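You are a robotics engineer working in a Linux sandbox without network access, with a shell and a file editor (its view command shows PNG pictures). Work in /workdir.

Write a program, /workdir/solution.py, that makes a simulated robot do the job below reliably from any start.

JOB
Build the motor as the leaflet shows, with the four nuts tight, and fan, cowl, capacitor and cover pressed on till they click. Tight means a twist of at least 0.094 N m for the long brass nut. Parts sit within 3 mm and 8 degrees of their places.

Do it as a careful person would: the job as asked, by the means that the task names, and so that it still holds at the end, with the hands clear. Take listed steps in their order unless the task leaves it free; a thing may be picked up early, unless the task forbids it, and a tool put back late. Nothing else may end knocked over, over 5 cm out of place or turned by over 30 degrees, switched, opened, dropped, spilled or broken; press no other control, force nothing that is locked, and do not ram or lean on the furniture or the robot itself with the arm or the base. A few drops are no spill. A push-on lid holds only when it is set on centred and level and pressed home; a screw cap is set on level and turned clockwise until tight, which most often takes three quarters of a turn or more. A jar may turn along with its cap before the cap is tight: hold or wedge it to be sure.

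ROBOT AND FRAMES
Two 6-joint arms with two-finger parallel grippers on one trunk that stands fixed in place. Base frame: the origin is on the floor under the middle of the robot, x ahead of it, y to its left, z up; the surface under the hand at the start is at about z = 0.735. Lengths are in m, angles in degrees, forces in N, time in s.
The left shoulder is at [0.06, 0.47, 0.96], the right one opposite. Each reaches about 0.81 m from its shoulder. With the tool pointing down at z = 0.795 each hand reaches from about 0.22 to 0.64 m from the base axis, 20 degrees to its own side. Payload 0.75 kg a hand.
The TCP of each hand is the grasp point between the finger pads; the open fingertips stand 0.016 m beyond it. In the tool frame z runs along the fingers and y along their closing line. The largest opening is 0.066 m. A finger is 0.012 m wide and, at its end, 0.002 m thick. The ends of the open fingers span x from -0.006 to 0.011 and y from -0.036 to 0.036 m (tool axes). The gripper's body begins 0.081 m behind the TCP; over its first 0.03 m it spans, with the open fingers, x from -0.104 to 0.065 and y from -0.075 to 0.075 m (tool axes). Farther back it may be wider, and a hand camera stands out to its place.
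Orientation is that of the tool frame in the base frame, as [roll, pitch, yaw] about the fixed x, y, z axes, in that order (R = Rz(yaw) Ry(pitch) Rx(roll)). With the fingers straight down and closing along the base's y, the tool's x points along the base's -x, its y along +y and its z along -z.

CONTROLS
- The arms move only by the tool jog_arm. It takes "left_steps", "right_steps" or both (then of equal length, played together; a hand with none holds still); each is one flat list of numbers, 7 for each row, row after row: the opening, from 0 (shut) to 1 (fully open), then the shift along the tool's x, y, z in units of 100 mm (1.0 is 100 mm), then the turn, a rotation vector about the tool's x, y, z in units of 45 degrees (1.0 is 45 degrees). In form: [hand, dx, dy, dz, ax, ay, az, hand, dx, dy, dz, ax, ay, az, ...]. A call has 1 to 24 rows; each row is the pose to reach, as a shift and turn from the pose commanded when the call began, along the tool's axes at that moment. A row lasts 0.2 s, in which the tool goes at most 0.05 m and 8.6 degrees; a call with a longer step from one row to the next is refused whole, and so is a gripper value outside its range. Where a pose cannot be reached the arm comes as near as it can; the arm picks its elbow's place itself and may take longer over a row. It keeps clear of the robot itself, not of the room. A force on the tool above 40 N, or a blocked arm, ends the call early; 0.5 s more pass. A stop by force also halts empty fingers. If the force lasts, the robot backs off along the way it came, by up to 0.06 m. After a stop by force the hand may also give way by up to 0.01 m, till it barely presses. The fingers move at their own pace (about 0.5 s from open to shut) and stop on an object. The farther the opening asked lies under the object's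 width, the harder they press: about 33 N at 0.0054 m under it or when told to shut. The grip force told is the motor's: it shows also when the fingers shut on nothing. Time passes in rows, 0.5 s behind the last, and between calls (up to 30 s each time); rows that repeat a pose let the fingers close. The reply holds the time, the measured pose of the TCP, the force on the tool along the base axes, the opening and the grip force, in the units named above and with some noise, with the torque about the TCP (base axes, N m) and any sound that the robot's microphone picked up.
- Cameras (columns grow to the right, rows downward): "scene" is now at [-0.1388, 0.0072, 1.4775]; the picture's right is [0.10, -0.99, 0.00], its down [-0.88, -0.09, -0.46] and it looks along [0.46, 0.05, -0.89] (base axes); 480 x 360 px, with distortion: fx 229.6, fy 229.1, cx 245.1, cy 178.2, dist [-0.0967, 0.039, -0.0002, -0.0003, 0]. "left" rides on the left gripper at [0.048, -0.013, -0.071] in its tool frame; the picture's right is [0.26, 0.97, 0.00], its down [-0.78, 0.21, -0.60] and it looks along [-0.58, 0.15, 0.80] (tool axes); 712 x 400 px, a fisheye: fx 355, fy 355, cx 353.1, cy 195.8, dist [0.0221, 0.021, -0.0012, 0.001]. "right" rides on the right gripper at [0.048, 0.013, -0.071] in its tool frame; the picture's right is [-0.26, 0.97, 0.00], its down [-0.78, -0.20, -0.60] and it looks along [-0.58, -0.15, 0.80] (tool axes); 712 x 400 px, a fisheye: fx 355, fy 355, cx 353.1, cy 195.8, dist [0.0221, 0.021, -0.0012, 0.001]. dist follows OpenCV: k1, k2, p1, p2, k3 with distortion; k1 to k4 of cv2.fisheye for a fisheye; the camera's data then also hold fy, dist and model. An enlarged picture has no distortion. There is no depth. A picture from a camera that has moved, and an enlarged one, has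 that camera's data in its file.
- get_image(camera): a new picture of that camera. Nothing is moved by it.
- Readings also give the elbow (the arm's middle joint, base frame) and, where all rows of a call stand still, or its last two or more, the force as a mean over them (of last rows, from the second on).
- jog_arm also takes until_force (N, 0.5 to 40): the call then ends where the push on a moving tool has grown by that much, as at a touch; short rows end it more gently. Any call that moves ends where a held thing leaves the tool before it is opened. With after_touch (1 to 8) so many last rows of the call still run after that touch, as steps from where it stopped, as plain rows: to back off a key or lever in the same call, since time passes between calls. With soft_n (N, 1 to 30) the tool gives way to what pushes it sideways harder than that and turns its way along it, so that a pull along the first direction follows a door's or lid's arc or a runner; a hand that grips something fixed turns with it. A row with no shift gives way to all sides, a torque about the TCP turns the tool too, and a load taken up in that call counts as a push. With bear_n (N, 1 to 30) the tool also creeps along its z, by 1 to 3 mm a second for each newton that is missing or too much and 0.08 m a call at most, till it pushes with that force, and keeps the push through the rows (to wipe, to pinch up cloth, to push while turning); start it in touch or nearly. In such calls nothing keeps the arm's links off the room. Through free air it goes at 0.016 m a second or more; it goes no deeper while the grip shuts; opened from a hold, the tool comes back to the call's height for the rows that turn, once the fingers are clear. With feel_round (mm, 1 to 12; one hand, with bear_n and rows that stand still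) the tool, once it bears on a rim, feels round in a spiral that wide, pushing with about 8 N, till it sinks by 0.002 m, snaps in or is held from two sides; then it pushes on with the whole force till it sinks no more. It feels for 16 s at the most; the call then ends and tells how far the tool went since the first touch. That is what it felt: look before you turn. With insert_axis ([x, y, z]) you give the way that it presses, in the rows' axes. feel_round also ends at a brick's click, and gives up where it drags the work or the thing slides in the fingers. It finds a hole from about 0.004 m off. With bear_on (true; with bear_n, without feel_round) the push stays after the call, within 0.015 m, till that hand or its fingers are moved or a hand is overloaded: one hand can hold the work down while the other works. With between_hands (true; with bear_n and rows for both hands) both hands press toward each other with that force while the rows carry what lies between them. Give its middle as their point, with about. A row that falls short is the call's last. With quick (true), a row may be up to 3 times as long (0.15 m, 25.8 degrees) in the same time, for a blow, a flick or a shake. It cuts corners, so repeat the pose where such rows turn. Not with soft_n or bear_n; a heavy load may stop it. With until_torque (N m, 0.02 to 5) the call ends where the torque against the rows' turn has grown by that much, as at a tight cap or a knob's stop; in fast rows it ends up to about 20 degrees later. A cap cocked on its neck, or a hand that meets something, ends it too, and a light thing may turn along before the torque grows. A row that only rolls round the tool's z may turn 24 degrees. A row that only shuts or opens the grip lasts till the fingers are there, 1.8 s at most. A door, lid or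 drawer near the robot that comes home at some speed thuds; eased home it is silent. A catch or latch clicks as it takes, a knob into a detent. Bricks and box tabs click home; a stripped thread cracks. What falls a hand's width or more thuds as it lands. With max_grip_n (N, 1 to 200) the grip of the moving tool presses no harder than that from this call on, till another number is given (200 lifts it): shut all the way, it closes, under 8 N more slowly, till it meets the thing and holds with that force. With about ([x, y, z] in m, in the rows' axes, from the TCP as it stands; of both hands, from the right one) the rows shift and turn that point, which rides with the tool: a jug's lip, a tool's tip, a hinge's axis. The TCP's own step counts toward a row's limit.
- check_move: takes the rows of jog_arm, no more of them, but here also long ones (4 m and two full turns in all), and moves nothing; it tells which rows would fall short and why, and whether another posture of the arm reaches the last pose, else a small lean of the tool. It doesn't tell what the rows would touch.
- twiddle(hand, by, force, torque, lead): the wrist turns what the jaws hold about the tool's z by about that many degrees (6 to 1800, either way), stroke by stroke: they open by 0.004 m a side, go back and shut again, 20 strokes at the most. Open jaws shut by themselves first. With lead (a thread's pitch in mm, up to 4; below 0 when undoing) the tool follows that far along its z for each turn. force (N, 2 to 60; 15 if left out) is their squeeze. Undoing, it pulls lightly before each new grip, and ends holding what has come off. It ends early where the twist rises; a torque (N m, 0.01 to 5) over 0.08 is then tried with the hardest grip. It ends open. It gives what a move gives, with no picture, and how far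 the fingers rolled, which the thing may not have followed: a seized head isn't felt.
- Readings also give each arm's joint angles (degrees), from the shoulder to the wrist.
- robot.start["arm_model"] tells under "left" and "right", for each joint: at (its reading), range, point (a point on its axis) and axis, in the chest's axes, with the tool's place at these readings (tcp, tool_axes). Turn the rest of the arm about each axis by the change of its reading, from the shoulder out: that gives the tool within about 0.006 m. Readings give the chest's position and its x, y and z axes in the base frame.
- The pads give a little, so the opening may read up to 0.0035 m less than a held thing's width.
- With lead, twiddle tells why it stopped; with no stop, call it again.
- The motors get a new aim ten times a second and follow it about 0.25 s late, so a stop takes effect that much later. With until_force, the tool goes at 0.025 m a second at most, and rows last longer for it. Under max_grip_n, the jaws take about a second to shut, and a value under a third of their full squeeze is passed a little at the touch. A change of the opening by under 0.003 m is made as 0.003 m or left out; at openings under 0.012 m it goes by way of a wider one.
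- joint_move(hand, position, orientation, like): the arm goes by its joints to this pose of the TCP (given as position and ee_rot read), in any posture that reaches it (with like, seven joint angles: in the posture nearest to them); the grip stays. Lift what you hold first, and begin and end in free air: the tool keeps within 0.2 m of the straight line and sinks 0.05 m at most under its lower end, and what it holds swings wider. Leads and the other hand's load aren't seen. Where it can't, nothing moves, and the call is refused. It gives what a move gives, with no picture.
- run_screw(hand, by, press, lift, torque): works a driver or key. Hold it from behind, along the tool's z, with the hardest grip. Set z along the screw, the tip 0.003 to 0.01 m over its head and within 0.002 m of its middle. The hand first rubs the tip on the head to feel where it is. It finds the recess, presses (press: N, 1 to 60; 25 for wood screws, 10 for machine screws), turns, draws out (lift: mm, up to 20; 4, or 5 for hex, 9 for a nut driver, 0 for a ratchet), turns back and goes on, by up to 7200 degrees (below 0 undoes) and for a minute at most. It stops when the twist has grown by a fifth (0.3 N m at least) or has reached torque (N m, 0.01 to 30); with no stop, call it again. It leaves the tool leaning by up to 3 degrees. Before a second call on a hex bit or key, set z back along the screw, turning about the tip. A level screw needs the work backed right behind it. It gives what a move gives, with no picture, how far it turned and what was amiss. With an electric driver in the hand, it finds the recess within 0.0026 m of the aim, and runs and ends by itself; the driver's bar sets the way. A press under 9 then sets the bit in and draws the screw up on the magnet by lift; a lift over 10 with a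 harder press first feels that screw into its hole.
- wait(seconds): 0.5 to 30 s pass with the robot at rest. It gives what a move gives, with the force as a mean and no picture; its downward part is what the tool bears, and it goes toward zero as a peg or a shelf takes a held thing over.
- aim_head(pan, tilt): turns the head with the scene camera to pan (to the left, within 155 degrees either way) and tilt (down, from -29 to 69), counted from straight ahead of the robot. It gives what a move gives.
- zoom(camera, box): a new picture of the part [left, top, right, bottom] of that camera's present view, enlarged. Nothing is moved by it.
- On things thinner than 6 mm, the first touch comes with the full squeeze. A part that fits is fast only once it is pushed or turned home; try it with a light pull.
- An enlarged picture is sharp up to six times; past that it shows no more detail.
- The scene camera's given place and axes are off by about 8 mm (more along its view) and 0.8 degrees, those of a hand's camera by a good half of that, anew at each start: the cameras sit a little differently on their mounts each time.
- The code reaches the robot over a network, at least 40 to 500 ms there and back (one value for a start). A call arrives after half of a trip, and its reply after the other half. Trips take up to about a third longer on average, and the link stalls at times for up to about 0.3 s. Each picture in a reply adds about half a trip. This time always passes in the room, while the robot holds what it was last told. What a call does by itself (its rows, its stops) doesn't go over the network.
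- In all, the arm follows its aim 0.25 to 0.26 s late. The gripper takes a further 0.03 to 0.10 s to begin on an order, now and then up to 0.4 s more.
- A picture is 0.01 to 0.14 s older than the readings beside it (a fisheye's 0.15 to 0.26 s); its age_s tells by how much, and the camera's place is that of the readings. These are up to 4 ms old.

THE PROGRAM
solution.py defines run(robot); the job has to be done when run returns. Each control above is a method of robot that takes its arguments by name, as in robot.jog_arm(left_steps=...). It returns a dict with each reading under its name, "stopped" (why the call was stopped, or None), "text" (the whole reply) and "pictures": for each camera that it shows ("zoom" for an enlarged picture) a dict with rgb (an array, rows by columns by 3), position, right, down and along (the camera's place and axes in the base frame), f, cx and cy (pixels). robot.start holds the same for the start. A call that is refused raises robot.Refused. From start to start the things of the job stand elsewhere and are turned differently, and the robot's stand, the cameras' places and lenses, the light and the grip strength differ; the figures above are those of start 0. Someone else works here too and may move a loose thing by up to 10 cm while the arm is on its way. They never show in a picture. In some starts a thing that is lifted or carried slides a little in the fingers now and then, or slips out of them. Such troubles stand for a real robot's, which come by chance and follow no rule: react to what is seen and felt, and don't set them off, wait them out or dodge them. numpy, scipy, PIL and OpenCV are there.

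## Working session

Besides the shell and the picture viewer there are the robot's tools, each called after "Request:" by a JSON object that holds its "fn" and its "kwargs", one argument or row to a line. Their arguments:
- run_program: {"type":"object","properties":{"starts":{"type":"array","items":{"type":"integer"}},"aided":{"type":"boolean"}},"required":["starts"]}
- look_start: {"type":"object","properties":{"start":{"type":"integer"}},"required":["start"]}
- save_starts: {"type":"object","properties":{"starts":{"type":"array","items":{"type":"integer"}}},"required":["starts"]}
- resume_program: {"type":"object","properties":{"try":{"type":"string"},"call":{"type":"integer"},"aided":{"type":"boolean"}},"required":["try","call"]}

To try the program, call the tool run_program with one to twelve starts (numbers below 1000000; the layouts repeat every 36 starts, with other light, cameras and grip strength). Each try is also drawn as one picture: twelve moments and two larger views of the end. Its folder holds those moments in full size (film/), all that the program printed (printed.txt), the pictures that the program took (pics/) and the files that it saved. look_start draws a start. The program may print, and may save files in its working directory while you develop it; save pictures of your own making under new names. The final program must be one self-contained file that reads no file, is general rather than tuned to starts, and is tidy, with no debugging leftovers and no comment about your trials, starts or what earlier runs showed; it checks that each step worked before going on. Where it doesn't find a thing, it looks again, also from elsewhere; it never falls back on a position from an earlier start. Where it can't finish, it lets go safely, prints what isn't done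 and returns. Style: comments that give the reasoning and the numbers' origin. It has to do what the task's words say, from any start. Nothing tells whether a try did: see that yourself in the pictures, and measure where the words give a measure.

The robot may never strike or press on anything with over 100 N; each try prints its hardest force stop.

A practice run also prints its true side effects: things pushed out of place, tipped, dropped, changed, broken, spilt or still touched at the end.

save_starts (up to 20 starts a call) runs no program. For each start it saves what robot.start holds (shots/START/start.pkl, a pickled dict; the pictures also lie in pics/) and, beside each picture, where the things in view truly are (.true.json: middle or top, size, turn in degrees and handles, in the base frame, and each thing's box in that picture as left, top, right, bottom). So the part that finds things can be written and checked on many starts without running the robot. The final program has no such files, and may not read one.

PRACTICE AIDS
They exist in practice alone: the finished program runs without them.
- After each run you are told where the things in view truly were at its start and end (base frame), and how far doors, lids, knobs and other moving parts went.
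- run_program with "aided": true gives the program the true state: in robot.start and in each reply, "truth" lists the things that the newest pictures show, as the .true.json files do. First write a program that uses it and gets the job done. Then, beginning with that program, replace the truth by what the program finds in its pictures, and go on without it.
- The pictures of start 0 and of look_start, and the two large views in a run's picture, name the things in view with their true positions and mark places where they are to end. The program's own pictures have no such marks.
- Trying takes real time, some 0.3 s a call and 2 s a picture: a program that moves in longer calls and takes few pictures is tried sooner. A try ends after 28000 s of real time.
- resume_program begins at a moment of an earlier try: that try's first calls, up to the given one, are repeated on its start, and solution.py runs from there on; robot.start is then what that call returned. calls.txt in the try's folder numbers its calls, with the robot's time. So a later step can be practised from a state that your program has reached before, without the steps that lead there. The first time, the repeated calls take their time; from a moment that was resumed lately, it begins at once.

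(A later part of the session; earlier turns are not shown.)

```bash
cd /workdir && ls && wc -l src/*.py && cat exp13.py && cat tmp/cov.py && cat ed.py
```

```text
an1.py
an10.py
an11.py
an2.py
an3.py
an4.py
an5.py
an6.py
an7.py
an8.py
an9.py
ba0.py
ba1.py
base1.py
boxfit.py
brief.sh
build.py
ci.py
dev.py
devlog.py
ed.py
ef.py
exp1.py
exp10.py
exp11.py
exp12.py
exp13.py
exp2.py
exp3.py
exp4.py
exp5.py
exp6.py
exp7.py
exp8.py
exp9.py
fing.py
jl.py
kerr.py
kfit.py
kfit2.py
kin.py
lib0.py
mock.py
mont.py
parts1.py
pics
plant.py
plant2.py
plant3.py
pr.sh
prof.py
replay.py
runs
sagfit.py
same.py
setup0.py
shots
showv.py
solution.py
src
src_v1
src_v10
src_v11
src_v11b
src_v2
src_v3
src_v4
src_v5
src_v6
src_v7
src_v8
src_v9
st2.py
start0
stiff.py
surv.py
tidy.py
tmp
tr.py
trk.py
wrapl.py
wstat.py
   137 src/m1_geom.py
   295 src/m2_vision.py
   217 src/m3_shapes.py
   325 src/m4_arm.py
   717 src/m5_plan.py
   245 src/m6_find.py
    95 src/m7_setup.py
   269 src/m8_look.py
   477 src/m9_a_fit.py
   168 src/m9_b_job.py
  2945 total
class Stop(BaseException): pass
def main(robot):
    call=Link.call
    def capped(self,control,**k):
        if self.readings['time_s']>1150: raise Stop()
        return call(self,control,**k)
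    Link.call=capped
    Link.report=lambda self,news: say(f"  t={self.readings['time_s']:.0f} {news}")
    provoke=int(round(robot.start['left_position'][0]*1e4))%2==0
    lower=Fitter.lower
    def twice(self,plan):
        lower(self,plan)
        arm,goal=plan.arm,plan.goal
        if goal.kind is FAN and not hasattr(goal,'once'):
            goal.once=1; self.sight_load(plan)
            say('fan natural: tilt %.1f at'%(tilt_of(plan.part.pose)/DEG),(plan.part.pose[:3,3]-goal.pose(0)[:3,3])/MM,'t=%.0f'%self.link.readings['time_s'])
            if provoke:
                arm.glide(plan.tool(goal.entry+HOVER),6*MM); self.sight_load(plan)
                off=rot_z(int(round(robot.start['left_position'][1]*1e4))%8*np.pi/4)@[2.4*MM,0,0]
                T=shifted(plan.tool(goal.entry+2.5*MM),off); arm.close_in(T,arm.held[:3,3]); down=self.sink(plan,T,goal.release); arm.bear(plan.grasp.pad,0)
                self.sight_load(plan); say('provoked: down',down,'tilt %.1f at'%(tilt_of(plan.part.pose)/DEG),(plan.part.pose[:3,3]-goal.pose(0)[:3,3])/MM)
    Fitter.lower=twice
    done=[]
    try:
        m=set_up(robot); steps=leaflet(m.bench.base)
        m.persist(lambda attempt: attempt or m.survey())
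        for name,goals in steps:
            if name in ('washers','nuts','cowl','cover','capacitor'): continue
            print('=====',name,'t=%.0f call %d'%(m.link.readings['time_s'],len(robot.log))); robot.note('step',name=name)
            for goal in goals: m.persist(lambda attempt: m.put_in(goal,attempt))
            done.append('%s %.0f'%(name.split()[-1][:4],m.link.readings['time_s']))
            robot.save()
    except Stop: say('time cap')
    finally: say(', '.join(done))
import sys; sys.path.insert(0,'.')
from mock import *
def world(n,upto,seed=0):
    M,L=pickle.load(open(f'tmp/lay{n}.pkl','rb')); R=Mock(M,L); link=Link(R); rng=np.random.default_rng(seed)
    arms=[Arm(link,s) for s in ('left','right')]; stand=pose(-M); b=Bench(stand)
    for a in arms:
        a.geometry=Geometry(a.side,stand); a.eye=a.given_eye=inverse(tr(a.side,START))@a.lens.given
        if seed: a.geometry._set(np.r_[rng.normal(0,1.8*DEG,6),np.zeros(12)])
    b.parts=[Part(KK[k],T) for k,T in L]
    for name,goals in leaflet(b.base):
        if name==upto: return b,arms,goals[0]
        for g in goals:
            p=b.loose(g.kind)[0]; p.pose=g.pose(g.home); p.fitted=True
if __name__=='__main__':
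  for seed in (0,1,2):
    b,arms,g=world(16,'cover',seed); t=time.time()
    pl=plan_job(b,arms,b.loose(g.kind),g,8); print(describe(pl),'%.0fs'%(time.time()-t))
    T=pl.pick; a=pl.arm
    for d in (0,.026,.045): print(d,a.geometry.joints(backed(T,d))/DEG, b.room(apply(backed(T,d),hand_points(pl.grasp.wide)),[pl.part],floor=False)/MM)
    print(T[:3,3]/MM,T[:3,2],T[:3,0],[(p.kind.name,p.middle/MM) for p in b.loose()])
def sub(f,a,b,n=1):
    t=open(f).read(); assert t.count(a)>=1,(f,a); open(f,'w').write(t.replace(a,b) if n==0 else t.replace(a,b,n))
def between(f,a,b,new):
    t=open(f).read(); i=t.index(a); j=t.index(b,i) if b else len(t); open(f,'w').write(t[:i]+new+t[j:])
M1,M2,M3,M4,M5,M6,M7,M8,M9=['/workdir/src/'+x for x in ('m1_geom.py','m2_vision.py','m3_shapes.py','m4_arm.py','m5_plan.py','m6_find.py','m7_setup.py','m8_handle.py','m9_job.py')]
M8='/workdir/src/m8_look.py'; MA='/workdir/src/m9_a_fit.py'; MB='/workdir/src/m9_b_job.py'
```

```bash
cd /workdir && diff -ru src_v11b src | grep -v '^Only' | head -700
```

```text
diff -ru src_v11b/m3_shapes.py src/m3_shapes.py
--- src_v11b/m3_shapes.py	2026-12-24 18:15:57.756238721 +0000
+++ src/m3_shapes.py	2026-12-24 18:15:57.778309424 +0000
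@@ -65,6 +65,7 @@
 
 def rotor_shape():
     shape = Shape().ring(3.75, 127, count=20).ring(5, 125.8, count=20)
+    shape.ring(3.75, 0, count=20).ring(5, 1.2, count=20).ring(6.9, 34.8, count=20)
     shape.wall(5, 88, 125, count=20).wall(5, 2, 32, count=12).ring(6.9, 85.6, count=20).ring(8.4, 82, count=20)
     shape.ring(14.25, 81.8).ring(14.4, 38.7).wall(15.4, 44, 77, count=16)
     return shape.tube(0, 5, 1, 125.8).tube(0, 14.25, 38.7, 81.8).tube(0, 15.4, 43.3, 77.3)
@@ -149,14 +150,12 @@
     `fold`: its symmetry about z (0 if round). `grip`: the height of the fingertips when they hold it; if it is
     `flat`, that of their lower corners. `holds`: the ways to take it, each as the hand's heading (degrees, None
     for any), the width between the pads and how far ahead of the axis they touch. `squeeze`: the grip force, less
-    for thin and hollow parts. `weight`: as the force reading gives it, where it matters. `lies`: it can rest on its
-    side. Sizes are given in mm.
+    for thin and hollow parts. `weight`: as the force reading gives it, where it matters. Sizes are given in mm.
     """
 
-    def __init__(self, name, shape, colour, radius, height, grip, holds,
-                 fold=0, flat=False, squeeze=200, weight=0.0, lies=False):
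+    def __init__(self, name, shape, colour, radius, height, grip, holds, fold=0, flat=False, squeeze=200, weight=0.0):
         self.name, self.shape, self.colour, self.holds, self.fold = name, shape, colour, holds, fold
-        self.flat, self.squeeze, self.weight, self.lies = flat, squeeze, weight, lies
+        self.flat, self.squeeze, self.weight = flat, squeeze, weight
         self.radius, self.height, self.grip = radius * MM, height * MM, grip * MM
         self.middle, self.size = np.array([0, 0, self.height / 2]), np.hypot(self.radius, self.height / 2)
         round_ = np.arange(0, 360, 22.5) * DEG
@@ -167,15 +166,15 @@
 
 SPRING = Kind("wave spring", spring_shape(), GOLD, 13, 2, -1.5, [(None, 25.4, 0)], fold=3, flat=True, squeeze=12)
 BEARING = Kind("bearing", bearing_shape(), GREY, 13, 8, 4.8, [(None, 25.8, 0)], flat=True)
-STATOR = Kind("stator", stator_shape(), TEAL, 30, 72, 62, [(None, 60, 0)], weight=4.3, lies=True)
-ROTOR = Kind("rotor", rotor_shape(), GREY, 15.5, 127, 112, [(None, 10, 0)], weight=2.2, lies=True)
+STATOR = Kind("stator", stator_shape(), TEAL, 30, 72, 62, [(None, 60, 0)], weight=4.3)
+ROTOR = Kind("rotor", rotor_shape(), GREY, 15.5, 127, 112, [(None, 10, 0)], weight=2.2)
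 SHIELD = Kind("top end shield", shield_shape(), GREY, 47.6, 24, 18.5, [(None, 53.2, 0)], fold=4, flat=True)
 WASHER = Kind("washer", washer_shape(), GREY, 7.5, 2, -3, [(None, 15, 0)], flat=True, squeeze=12)
-NUT = Kind("nut", nut_shape(), BRASS, 7.5, 18, 11.5, [(0, 12.9, 0)], fold=6, lies=True)
+NUT = Kind("nut", nut_shape(), BRASS, 7.5, 18, 11.5, [(0, 12.9, 0)], fold=6)
 SLINGER = Kind("slinger ring", slinger_shape(), ORANGE, 10, 5, 1.5, [(None, 20, 0)], flat=True, squeeze=12)
 FAN = Kind("fan", fan_shape(), GREY, 25, 14, 5, [(None, 50, 0)], fold=9, flat=True, squeeze=20)
-COWL = Kind("cowl", cowl_shape(), TEAL, 30, 33, 24, [(None, 60, 0)], squeeze=20, lies=True)
-CAPACITOR = Kind("capacitor", capacitor_shape(), BLUE_BAND, 12.5, 52.3, 40, [(None, 25, 0)], squeeze=20, lies=True)
+COWL = Kind("cowl", cowl_shape(), TEAL, 30, 33, 24, [(None, 60, 0)], squeeze=20)
+CAPACITOR = Kind("capacitor", capacitor_shape(), BLUE_BAND, 12.5, 52.3, 40, [(None, 25, 0)], squeeze=20)
 COVER = Kind("cover", cover_shape(), BLACK, 31, 16.4, 9.5, [(0, 37.8, 0), (90, 49.8, 0)], fold=2, flat=True, squeeze=20)
 # How many there are of each, the big ones first.
 KIT = {STATOR: 1, COWL: 1, COVER: 1, SHIELD: 1, FAN: 1, ROTOR: 1, CAPACITOR: 1,
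diff -ru src_v11b/m5_plan.py src/m5_plan.py
--- src_v11b/m5_plan.py	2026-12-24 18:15:57.756193781 +0000
+++ src/m5_plan.py	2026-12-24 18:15:57.779199325 +0000
@@ -57,6 +57,7 @@
         self.ceiling = TABLE  # during a search, anything may stand anywhere up to this height
         self.spare = None  # a kind of which one more part is sought, as one that is fitted may have left its place
         self.daring = 0.0  # the hand's model is ample, so as a last resort this much is added to the room for it
+        self.failed = []  # the grasps that have failed, each as its arm and the tool's pose
         # The robot's own platform overhangs the near edge (the robot keeps 15 mm off it); the leaflet stands behind.
         self.fixed = [(BASE, self.base), (FIXTURES, np.eye(4)),
                       (Shape().prism(rectangle(300, 900, 0, (-107, 0)), 770, 848), stand),
@@ -91,6 +92,12 @@
                 or any(shape.distance(apply(inverse(T), points), 2 * reach).min() < reach
                        for shape, T in self.solids() + self.fixed[1:2]))
 
+    def distrust(self, arm, T):
+        """The cost of trying a grasp that is like others which have failed."""
+        steps = [difference(T, other) for by, other in self.failed if by is arm]
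+        return sum(4 * max(0, 1 - np.linalg.norm(step[3:]) / (20 * DEG))
+                   for step in steps if np.linalg.norm(step[:3]) < 20 * MM)
+
     def room(self, points, but=(), floor=True):
         """The least distance from points to anything on the bench; 30 mm stands for any more."""
         gap = min(30 * MM, (points[:, 2] - np.maximum(floor_under(points), self.ceiling)).min() if floor else np.inf)
@@ -242,8 +249,9 @@
     there = cramp([T, shifted(T, 15 * MM * UP)])
     if there == np.inf:
         return there, False
-    return min((max(there, cramp([backed(T, LOOK_FROM / 2), backed(T, LOOK_FROM)])), False),
-               (max(there, cramp([shifted(T, 30 * MM * UP)])) + 2.5, True))
+    cost, from_above = min((max(there, cramp([backed(T, LOOK_FROM / 2), backed(T, LOOK_FROM)])), False),
+                           (max(there, cramp([shifted(T, 30 * MM * UP)])) + 2.5, True))
+    return cost + bench.distrust(arm, T), from_above
 
 
 def way_out(bench, arm, part, T, grasp):
@@ -322,7 +330,8 @@
     """
 
     def __init__(self, kind, at, lying, outlook):
-        super().__init__(np.eye(4), kind, at / MM, 25, 0, 0, 0)
+        # Where the fingertips reach below a thin ring, it has to drop the last few millimetres.
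+        super().__init__(np.eye(4), kind, at / MM, 25, 0, max(0, 3 - kind.grip / MM) * (kind.grip < 0), 0)
         self.lying, self.outlook, self.known = lying, outlook, {}
 
     def attitudes(self, grasp):
@@ -406,22 +415,43 @@
     return best
 
 
+def hung(arm, start, grasp):
+    """The tool's pose when a rotor that lay at `start` hangs upright in this grasp, above where it is taken."""
+    foot = apply(start, ROTOR.grip * UP) * [1, 1, 0] + 30 * MM * UP
+    return pose(foot, rot_z(azimuth(arm, foot))) @ grasp.tool
+
+
+def plan_hanging(bench, arm, part, start, goal):
+    """The best way to place a rotor that lies at `start`. It swings upright in the fingers, so any lean can be had."""
+    plans = []
+    for lean in np.arange(0, 61, 10) * DEG:
+        plans.append(plan_placing(bench, arm, part, Grasp(ROTOR, 0, lean, 10 * MM, 0, ROTOR.grip), goal))
+        if plans[-1]:
+            plans[-1].cost += (lean / (30 * DEG)) ** 2 + strain(arm, [hung(arm, start, plans[-1].grasp)])
+    return cheapest(plans)
+
+
+def swings_up(part, start, goal):
+    return part.kind is ROTOR and lies(start) and not goal.lying
+
+
 def plan_move(bench, arms, part, start, goal, makeshift=False):
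     """The best way to take a part from the pose `start` to a goal in one go."""
-    options, placings, best = [], {}, Plan(np.inf)
+    options, placings, best, swings = [], {}, Plan(np.inf), swings_up(part, start, goal)
     for grasp in grasps(part.kind, start, makeshift, goal.lying):
         T = start @ grasp.twist @ grasp.tool
         options += [(grasp.cost + strain(arm, [T]), arm, grasp, T) for arm in arms]
     for least, arm, grasp, T in sorted(options, key=lambda option: option[0]):
         # Grasps that differ only by a turn which the goal allows are set down alike.
-        key = (arm, grasp.style, round(grasp.heading / DEG, 1) % (360 / goal.fold) if goal.fold else 0)
+        key = arm if swings else (arm, grasp.style, goal.fold and round(grasp.heading / DEG, 1) % (360 / goal.fold))
         if least + (placings[key].cost if key in placings else 0) >= best.cost:
             continue
         cost, from_above = approach(bench, arm, part, T, grasp)
         if cost + grasp.cost >= best.cost:
             continue
         if key not in placings:
-            placings[key] = plan_placing(bench, arm, part, grasp, goal)
+            placings[key] = (plan_hanging(bench, arm, part, start, goal) if swings
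+                             else plan_placing(bench, arm, part, grasp, goal))
         placing = placings[key]
         # A hold by a chord, or on a much tilted part, is good for a short way only.
         cost += grasp.cost + placing.cost + 8 * (not isinstance(goal, Spot) and grasp.shaky)
@@ -462,7 +492,7 @@
         R = rot_z(azimuth(arm, at) - azimuth(arm, part.middle)) @ part.pose[:3, :3]
         plan = Plan(0, part, Spot(part.kind, at[:2], lies(part.pose), None), arm, grasp, R)
         if (strain(arm, [plan.tool(0), plan.tool(25 * MM)]) < np.inf
-                and place_crowding(bench, part, grasp, [plan.tool(0)], 25 * MM) < np.inf):
+                and place_crowding(bench, part, grasp, [plan.tool(plan.goal.release)], 25 * MM) < np.inf):
             return plan
     raise Trouble(f"there is no place to set the {part.kind.name} down")
 
@@ -483,7 +513,7 @@
 
     stands = part.kind is not ROTOR  # the rotor cannot stand on its tip
     best = cheapest(plan_to(standing(at)) for at in free_spots(bench, part, arms, False) if stands)
-    for at in free_spots(bench, part, arms, True) if part.kind.lies else ():
+    for at in () if part.kind.flat else free_spots(bench, part, arms, True):
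         best = best or plan_to(lying(at))
     return best
 
@@ -520,6 +550,36 @@
     return best
 
 
+def shut_in(bench, arms, part):
+    """Is a loose part much harder to take up once the motor has grown to its full size?"""
+    motor = Shape().tube(0, 30, FLANGE_TOP, 153)
+    for x, y, _ in rectangle(ROD, ROD, 0):
+        motor.tube(0, 8, 114, 140, (x, y))
+    bench.fixed.append((motor, bench.base))
+    later = plan_part(bench, arms, part, None, 12).cost
+    bench.fixed.pop()
+    return later > 9 and later > plan_part(bench, arms, part, None, 12).cost + 3
+
+
+def plan_toppling(bench, arms, part):
+    """The arm that best pushes over a flat part on its edge, the tool's first pose, and the way of the push."""
+    kind, top, hand, options = part.kind, unit(part.pose[:3, 2] * [1, 1, 0]), hand_points(0), []
+    ways = [-top] if kind.radius > 20 * MM else [-top, top]  # the small rings are alike on both sides
+    for arm, way, turn, lean in itertools.product(arms, ways, np.arange(-60, 61, 20) * DEG, np.arange(0, 46, 15) * DEG):
+        R = tool_axes(azimuth(arm, part.middle) + turn, lean)
+        T = pose(part.middle + 0.4 * kind.radius * UP - R @ Tamp(kind, lean, 0).pad, R)
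+        start = shifted(T, -(kind.height / 2 + 16 * MM) * way)
+        path = [shifted(start, 30 * MM * UP), start, T, shifted(T, 0.8 * kind.radius * way)]
+        rooms = [bench.room(apply(X, hand), [part] * (k > 1), floor=False) for k, X in enumerate(path)]
+        fallen = bench.room((part.middle + 1.5 * kind.radius * way)[None], [part], floor=False)
+        cost = strain(arm, path) + lean + crowding(min(rooms), 8 * MM, 2 * MM) + crowding(fallen, kind.radius, -np.inf)
+        options.append((cost + bench.distrust(arm, start), arm, start, way))
+    cost, *best = min(options, key=lambda option: option[0])
+    if cost == np.inf:
+        raise Trouble(f"no hand can push the {kind.name} over")
+    return best
+
+
 # ---------------------------------------------------------------- ways through the air
 
 def drawn_in(arm, T):
diff -ru src_v11b/m6_find.py src/m6_find.py
--- src_v11b/m6_find.py	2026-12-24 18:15:57.756255301 +0000
+++ src/m6_find.py	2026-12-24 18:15:57.779398565 +0000
@@ -61,9 +61,9 @@
 
 
 def rests(kind, T):
-    """Could a part stay at T: not on its edge, not in the tray, and not hanging beside it?"""
+    """Could a part stay at T: not in the tray, and not hanging beside it?"""
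     hull = apply(T, kind.hull)
-    if lies(T) and not kind.lies or (hull[:, 2] - floor_under(hull, -3 * MM)).min() < (-6 if leans(T) else -3) * MM:
+    if (hull[:, 2] - floor_under(hull, -3 * MM)).min() < (-6 if leans(T) else -3) * MM:
         return False
     return hull[:, 2].min() < TABLE + 4 * MM or floor_under(apply(T, kind.middle), 4 * MM) == 0
 
@@ -194,12 +194,13 @@
         """The likeliest pose of a part that shows at a pixel, as its score and the pose."""
         reach = max(9 * MM, 0.6 * kind.size)
         found, foot = (0, None), view.on_level(pixel, kind.radius / 3) * [1, 1, 0] + 2 * MM * UP
-        propped = self.close and not kind.lies and self.bench.prop_near(foot, kind.size + 5 * MM)
-        # The rarer a way of resting, the better it has to fit.
-        for likely, handicap, poses in ((True, 0, lambda: resting_poses(kind, view, pixel, reach, False)),
-                                        (kind.lies, 0.05, lambda: resting_poses(kind, view, pixel, reach, True)),
-                                        (propped, 0.08, lambda: propped_poses(kind, view, pixel))):
-            if likely and found[0] < 0.55:
+        propped = self.close and kind.flat and self.bench.prop_near(foot, kind.size + 5 * MM)
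+        lying = 0.35 * self.close if kind.flat else 0.55
+        # The rarer a way of resting, the worse the others have to fit for it to be tried, and the better itself.
+        for below, handicap, poses in ((0.55, 0, lambda: resting_poses(kind, view, pixel, reach, False)),
+                                       (0.55 * propped, 0.08, lambda: propped_poses(kind, view, pixel)),
+                                       (lying, 0.05, lambda: resting_poses(kind, view, pixel, reach, True))):
+            if found[0] < below:
                 score, T = examine(view, kind, poses(), reach, self.wood)
                 if score - handicap > found[0] and (not leans(T) or self.bench.prop_near(apply(T, kind.hull), 5 * MM)):
                     found = (score - handicap, T)
diff -ru src_v11b/m8_look.py src/m8_look.py
--- src_v11b/m8_look.py	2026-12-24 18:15:57.756219281 +0000
+++ src/m8_look.py	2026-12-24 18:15:57.779719716 +0000
@@ -27,7 +27,7 @@
         self.bench = Bench(pose((left + right - R @ (SHOULDER["left"] + SHOULDER["right"])) / 2, R))
         self.sought = []  # missing parts, where they were last seen
         self.doubted = set()  # kinds of part that were not where the head camera saw them
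-        self.looked_from = {}  # for patches of the bench, the eye's place at the last search there
+        self.looked_from = {}  # for patches of the bench and for kinds of part, the eye's place at the last vain look
         self.eyes = []  # the arms whose cameras have the work in view
 
     def other(self, arm):
@@ -163,15 +163,20 @@
             fitted = [refine(view, kind, T, WIDE[1:]) for T in slide(view, kind, guesses, 14 * MM, 0.7 * MM)[:4]]
             return max([(agree - handicap, T) for T, agree in fitted], key=lambda found: found[0], default=(0, before))
 
+        guesses = [before @ pose(R=rot_z(a)) for a in ([0] if lies(before) else turns(kind, 2 * MM))]
+        if kind is ROTOR and lies(before):  # its core sits only 3 mm off its middle, so its ends are easily mixed up
+            guesses.append(before @ pose(120.5 * MM * UP, rot_x(np.pi)))
         # A part in good sight has over 0.7 of its edges where its model has them, and a wrong pose seldom 0.4.
-        found = [best_of([before @ pose(R=rot_z(a)) for a in ([0] if lies(before) else turns(kind, 2 * MM))], 0)]
+        found, pixel = [best_of(guesses, 0)], view.project(part.middle)
         if found[0][0] < 0.72:  # it may rest in another way than was thought, or be propped on something
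-            pixel = view.project(part.middle)
-            found += [best_of(resting_poses(kind, view, pixel, 14 * MM, lying), 0.08) for lying in {False, kind.lies}]
+            found += [best_of(resting_poses(kind, view, pixel, 14 * MM, lying), 0.08)
+                      for lying in {False, not kind.flat}]
             T, agree = fit([(view, kind.shape)], found[0][1], doubt_for(kind, before, spread(4, 3, 8, 8)), WIDE)
             found.append((agree - 0.12, T))
-        if max(agree for agree, _ in found) < 0.55 and not kind.lies:
-            found.append(best_of(propped_poses(kind, view, view.project(part.middle)), 0.12))
+        if kind.flat and max(agree for agree, _ in found) < 0.55:
+            found.append(best_of(propped_poses(kind, view, pixel), 0.12))
+        if kind.flat and max(agree for agree, _ in found) < 0.42:
+            found.append(best_of(resting_poses(kind, view, pixel, 14 * MM, True), 0.12))
         agree, T = max(found, key=lambda option: option[0])
         if leans(T) and agree < 0.55:  # a tilt that is a little off can lay each edge on its neighbour
             rocked = [pose(T[:3, 3], tipped(tilt * DEG, toward * DEG) @ T[:3, :3]) for tilt in (2.5, 4)
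@@ -182,6 +187,7 @@
         self.link.robot.note("measure", cameras=[view.camera], kind=kind.name, T=T, agree=agree)  # DEV
         if agree < 0.42:
             self.doubted.add(kind)
+            self.looked_from[kind] = view.camera[:3, 3]
             raise Trouble(f"the {kind.name} is not where it was")
         part.pose = T
 
diff -ru src_v11b/m9_a_fit.py src/m9_a_fit.py
--- src_v11b/m9_a_fit.py	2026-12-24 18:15:57.756274901 +0000
+++ src/m9_a_fit.py	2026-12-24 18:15:57.780112746 +0000
@@ -8,10 +8,12 @@
 
     def inspect(self, arm, part, T=None):
         """Look at a part; if there is room and a clear sight, from just where the tool will go in to take it at T."""
-        before = None if T is None else backed(T, LOOK_FROM)
-        handy = (T is not None and self.bench.room(apply(before, hand_points(arm.JAWS))) > 8 * MM
+        before, vain = None if T is None else backed(T, LOOK_FROM), self.looked_from.pop(part.kind, None)
+        # From so near, a lying rotor would not be all in the picture.
+        handy = (T is not None and vain is None and not (part.kind is ROTOR and lies(part.pose))
+                 and self.bench.room(apply(before, hand_points(arm.JAWS))) > 8 * MM
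                  and hidden_share(self.bench, part, (before @ arm.eye)[:3, 3]) < 0.25)
-        q = arm.posture(before) if handy else viewpoint(self.bench, arm, part)
+        q = arm.posture(before) if handy else viewpoint(self.bench, arm, part, beside=vain)
         if q is None:
             raise Trouble(f"the {arm.side} hand cannot look at the {part.kind.name}")
         self.look_from(arm, q)
@@ -45,12 +47,48 @@
         off = np.linalg.norm(apply(arm.tool, grasp.pad) - apply(T, grasp.pad) - 40 * MM * way)
         if off > 15 * MM or arm.tool[:3, 1] @ T[:3, 1] < 0.98:  # the hand has looked from elsewhere
             self.move(arm, arm.posture(shifted(T, 30 * MM * way)))
+        self.bench.failed.append((arm, T))
         self.grip(plan, T, way)
-        T = arm.tool
+        self.bench.failed.pop()
+        T, swings = arm.tool, swings_up(plan.part, plan.part.pose, plan.goal)
         if plan.drag.any():
             arm.glide(shifted(T, 12 * MM * UP), 6 * MM)
             arm.glide(shifted(T, plan.drag + 15 * MM * UP), 10 * MM)
-        arm.glide(shifted(T, plan.drag + 30 * MM * UP), 6 * MM, hold=1)
+        if swings:
+            self.dangle(plan)
+        else:
+            arm.glide(shifted(T, plan.drag + 30 * MM * UP), 6 * MM, hold=1)
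+
+    def dangle(self, plan):
+        """Stand up a rotor that was taken lying: in a light grip, it swings about the line between the pads."""
+        arm, start = plan.arm, plan.arm.tool @ plan.arm.held
+        placing = plan_hanging(self.bench, arm, plan.part, start, plan.goal) or plan_hanging(
+            self.bench, arm, plan.part, plan.part.pose, plan.goal)
+        end, pad = hung(arm, start, placing.grasp), plan.grasp.pad
+        # It is raised, turned to face the arm in a firm grip, and left to hang while the hand takes its lean.
+        facing = tool_axes(azimuth(arm, end[:3, 3]), np.pi - tilt_of(arm.tool))
+        for R, squeeze in ((arm.tool[:3, :3], 7), (facing, ROTOR.squeeze), (end[:3, :3], 7)):
+            T = pose(apply(end, placing.grasp.pad) - R @ pad, R)
+            arm.set_jaws(0, max_grip_n=squeeze)
+            arm.glide(T, 6 * MM, hold=3) if squeeze < 10 else arm.swing(arm.posture(T))
+            self.link.robot.note("dangle", plan=None); getattr(self, "peek", lambda *a: 0)(arm)  # DEV
+        arm.set_jaws(0, max_grip_n=ROTOR.squeeze)
+        plan.grasp, plan.R = placing.grasp, placing.R
+        arm.held = shifted(inverse(plan.grasp.tool), pad - plan.grasp.pad)
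+
+    def topple(self, part):
+        """Push over a flat part that has landed on its edge."""
+        arm, T, way = plan_toppling(self.bench, self.arms, part)
+        kind = part.kind
+        self.bench.failed.append((arm, T))  # should it still stand afterwards, it is pushed in another way
+        self.park(self.other(arm))
+        self.shape_hand(arm, 0)
+        self.move(arm, arm.posture(shifted(T, 30 * MM * UP)))
+        arm.close_in(T, FINGERTIP, within=2 * MM, depth_counts=1)
+        arm.run_along(T, way, np.linspace(0, 16 + (kind.height / 2 + 0.8 * kind.radius) / MM, 10))
+        arm.glide(shifted(arm.tool, 40 * MM * UP), 8 * MM)
+        at = part.middle + (kind.radius + kind.height / 2) * way
+        part.pose = set_down(kind, np.eye(3), at, floor_under(at, 0))
 
     def sight_load(self, plan, at_motor=True):
         """Measure how the load sits in the fingers; returns how far that is from what was thought."""
@@ -101,6 +139,14 @@
                     self.set_aside(plan)
                     seen, good_enough = [], good_enough + 4
             parts, afresh = self.bench.loose(goal.kind), False
+            on_edge = [part for part in parts if part.kind.flat and lies(part.pose)]
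+            if on_edge:
+                self.inspect(self.by_reach(on_edge[0].middle)[0], on_edge[0])
+                if lies(on_edge[0].pose):
+                    self.topple(on_edge[0])
+                    self.inspect(self.by_reach(on_edge[0].middle)[0], on_edge[0])
+                seen = []
+                continue
             plan = (plan_job(self.bench, self.arms, [part for part, _ in seen[-1:] if part in parts], goal, good_enough)
                     or plan_job(self.bench, self.arms, parts, goal, good_enough))
             if plan: print("  plan t=%.0f" % self.link.readings["time_s"], describe(plan))  # DEV
@@ -119,6 +165,21 @@
                 break
         raise Trouble(f"no {goal.kind.name} is to be {'had' if self.bench.loose(goal.kind) else 'seen'}")
 
+    def make_room(self):
+        """While the motor is low, move the parts that it would later keep the hands from to free spots."""
+        for arm in self.arms:
+            if arm.load:
+                self.set_aside(self.plan_load(arm, None))
+        for part in self.bench.loose():
+            # The hand's rail and housing reach up to 0.15 m from its fingertips.
+            if part.kind is not STATOR and np.linalg.norm(part.middle) < 0.19 and shut_in(self.bench, self.arms, part):
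+                self.inspect(plan_part(self.bench, self.arms, part, None, 12).arm, part)
+                plan = plan_part(self.bench, self.arms, part, None, 12)
+                if plan:
+                    print("  early t=%.0f" % self.link.readings["time_s"], describe(plan))  # DEV
+                    self.take(plan)
+                    self.set_aside(self.plan_load(plan.arm, None))
+
     def height(self, plan):
         """The height of the part's foot, going by the hand."""
         return (apply(plan.arm.tool, plan.grasp.pad) - apply(plan.tool(0), plan.grasp.pad))[2]
@@ -160,7 +221,7 @@
         self.park(self.other(arm))
         self.move(arm, arm.posture(plan.tool(spot.clear)))
         self.sight_load(plan, at_motor=False)
-        T = plan.tool(4 * MM)
+        T = plan.tool(spot.release + 4 * MM)
         arm.close_in(T, plan.grasp.pad, within=3 * MM)
         self.sink(plan, T, -2 * MM)
         arm.bear(plan.grasp.pad, 0)
diff -ru src_v11b/m9_b_job.py src/m9_b_job.py
--- src_v11b/m9_b_job.py	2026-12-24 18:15:57.756295721 +0000
+++ src/m9_b_job.py	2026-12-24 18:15:57.780207966 +0000
@@ -150,6 +150,7 @@
     steps = leaflet(mechanic.bench.base)
     try:
         mechanic.persist(lambda attempt: attempt or mechanic.survey())  # a further attempt begins with a survey anyway
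+        mechanic.persist(lambda attempt: attempt > 2 or mechanic.make_room())  # the job may well be done without
         while steps:
             name, goals = steps[0]
             if goals[0].kind is NUT:
```

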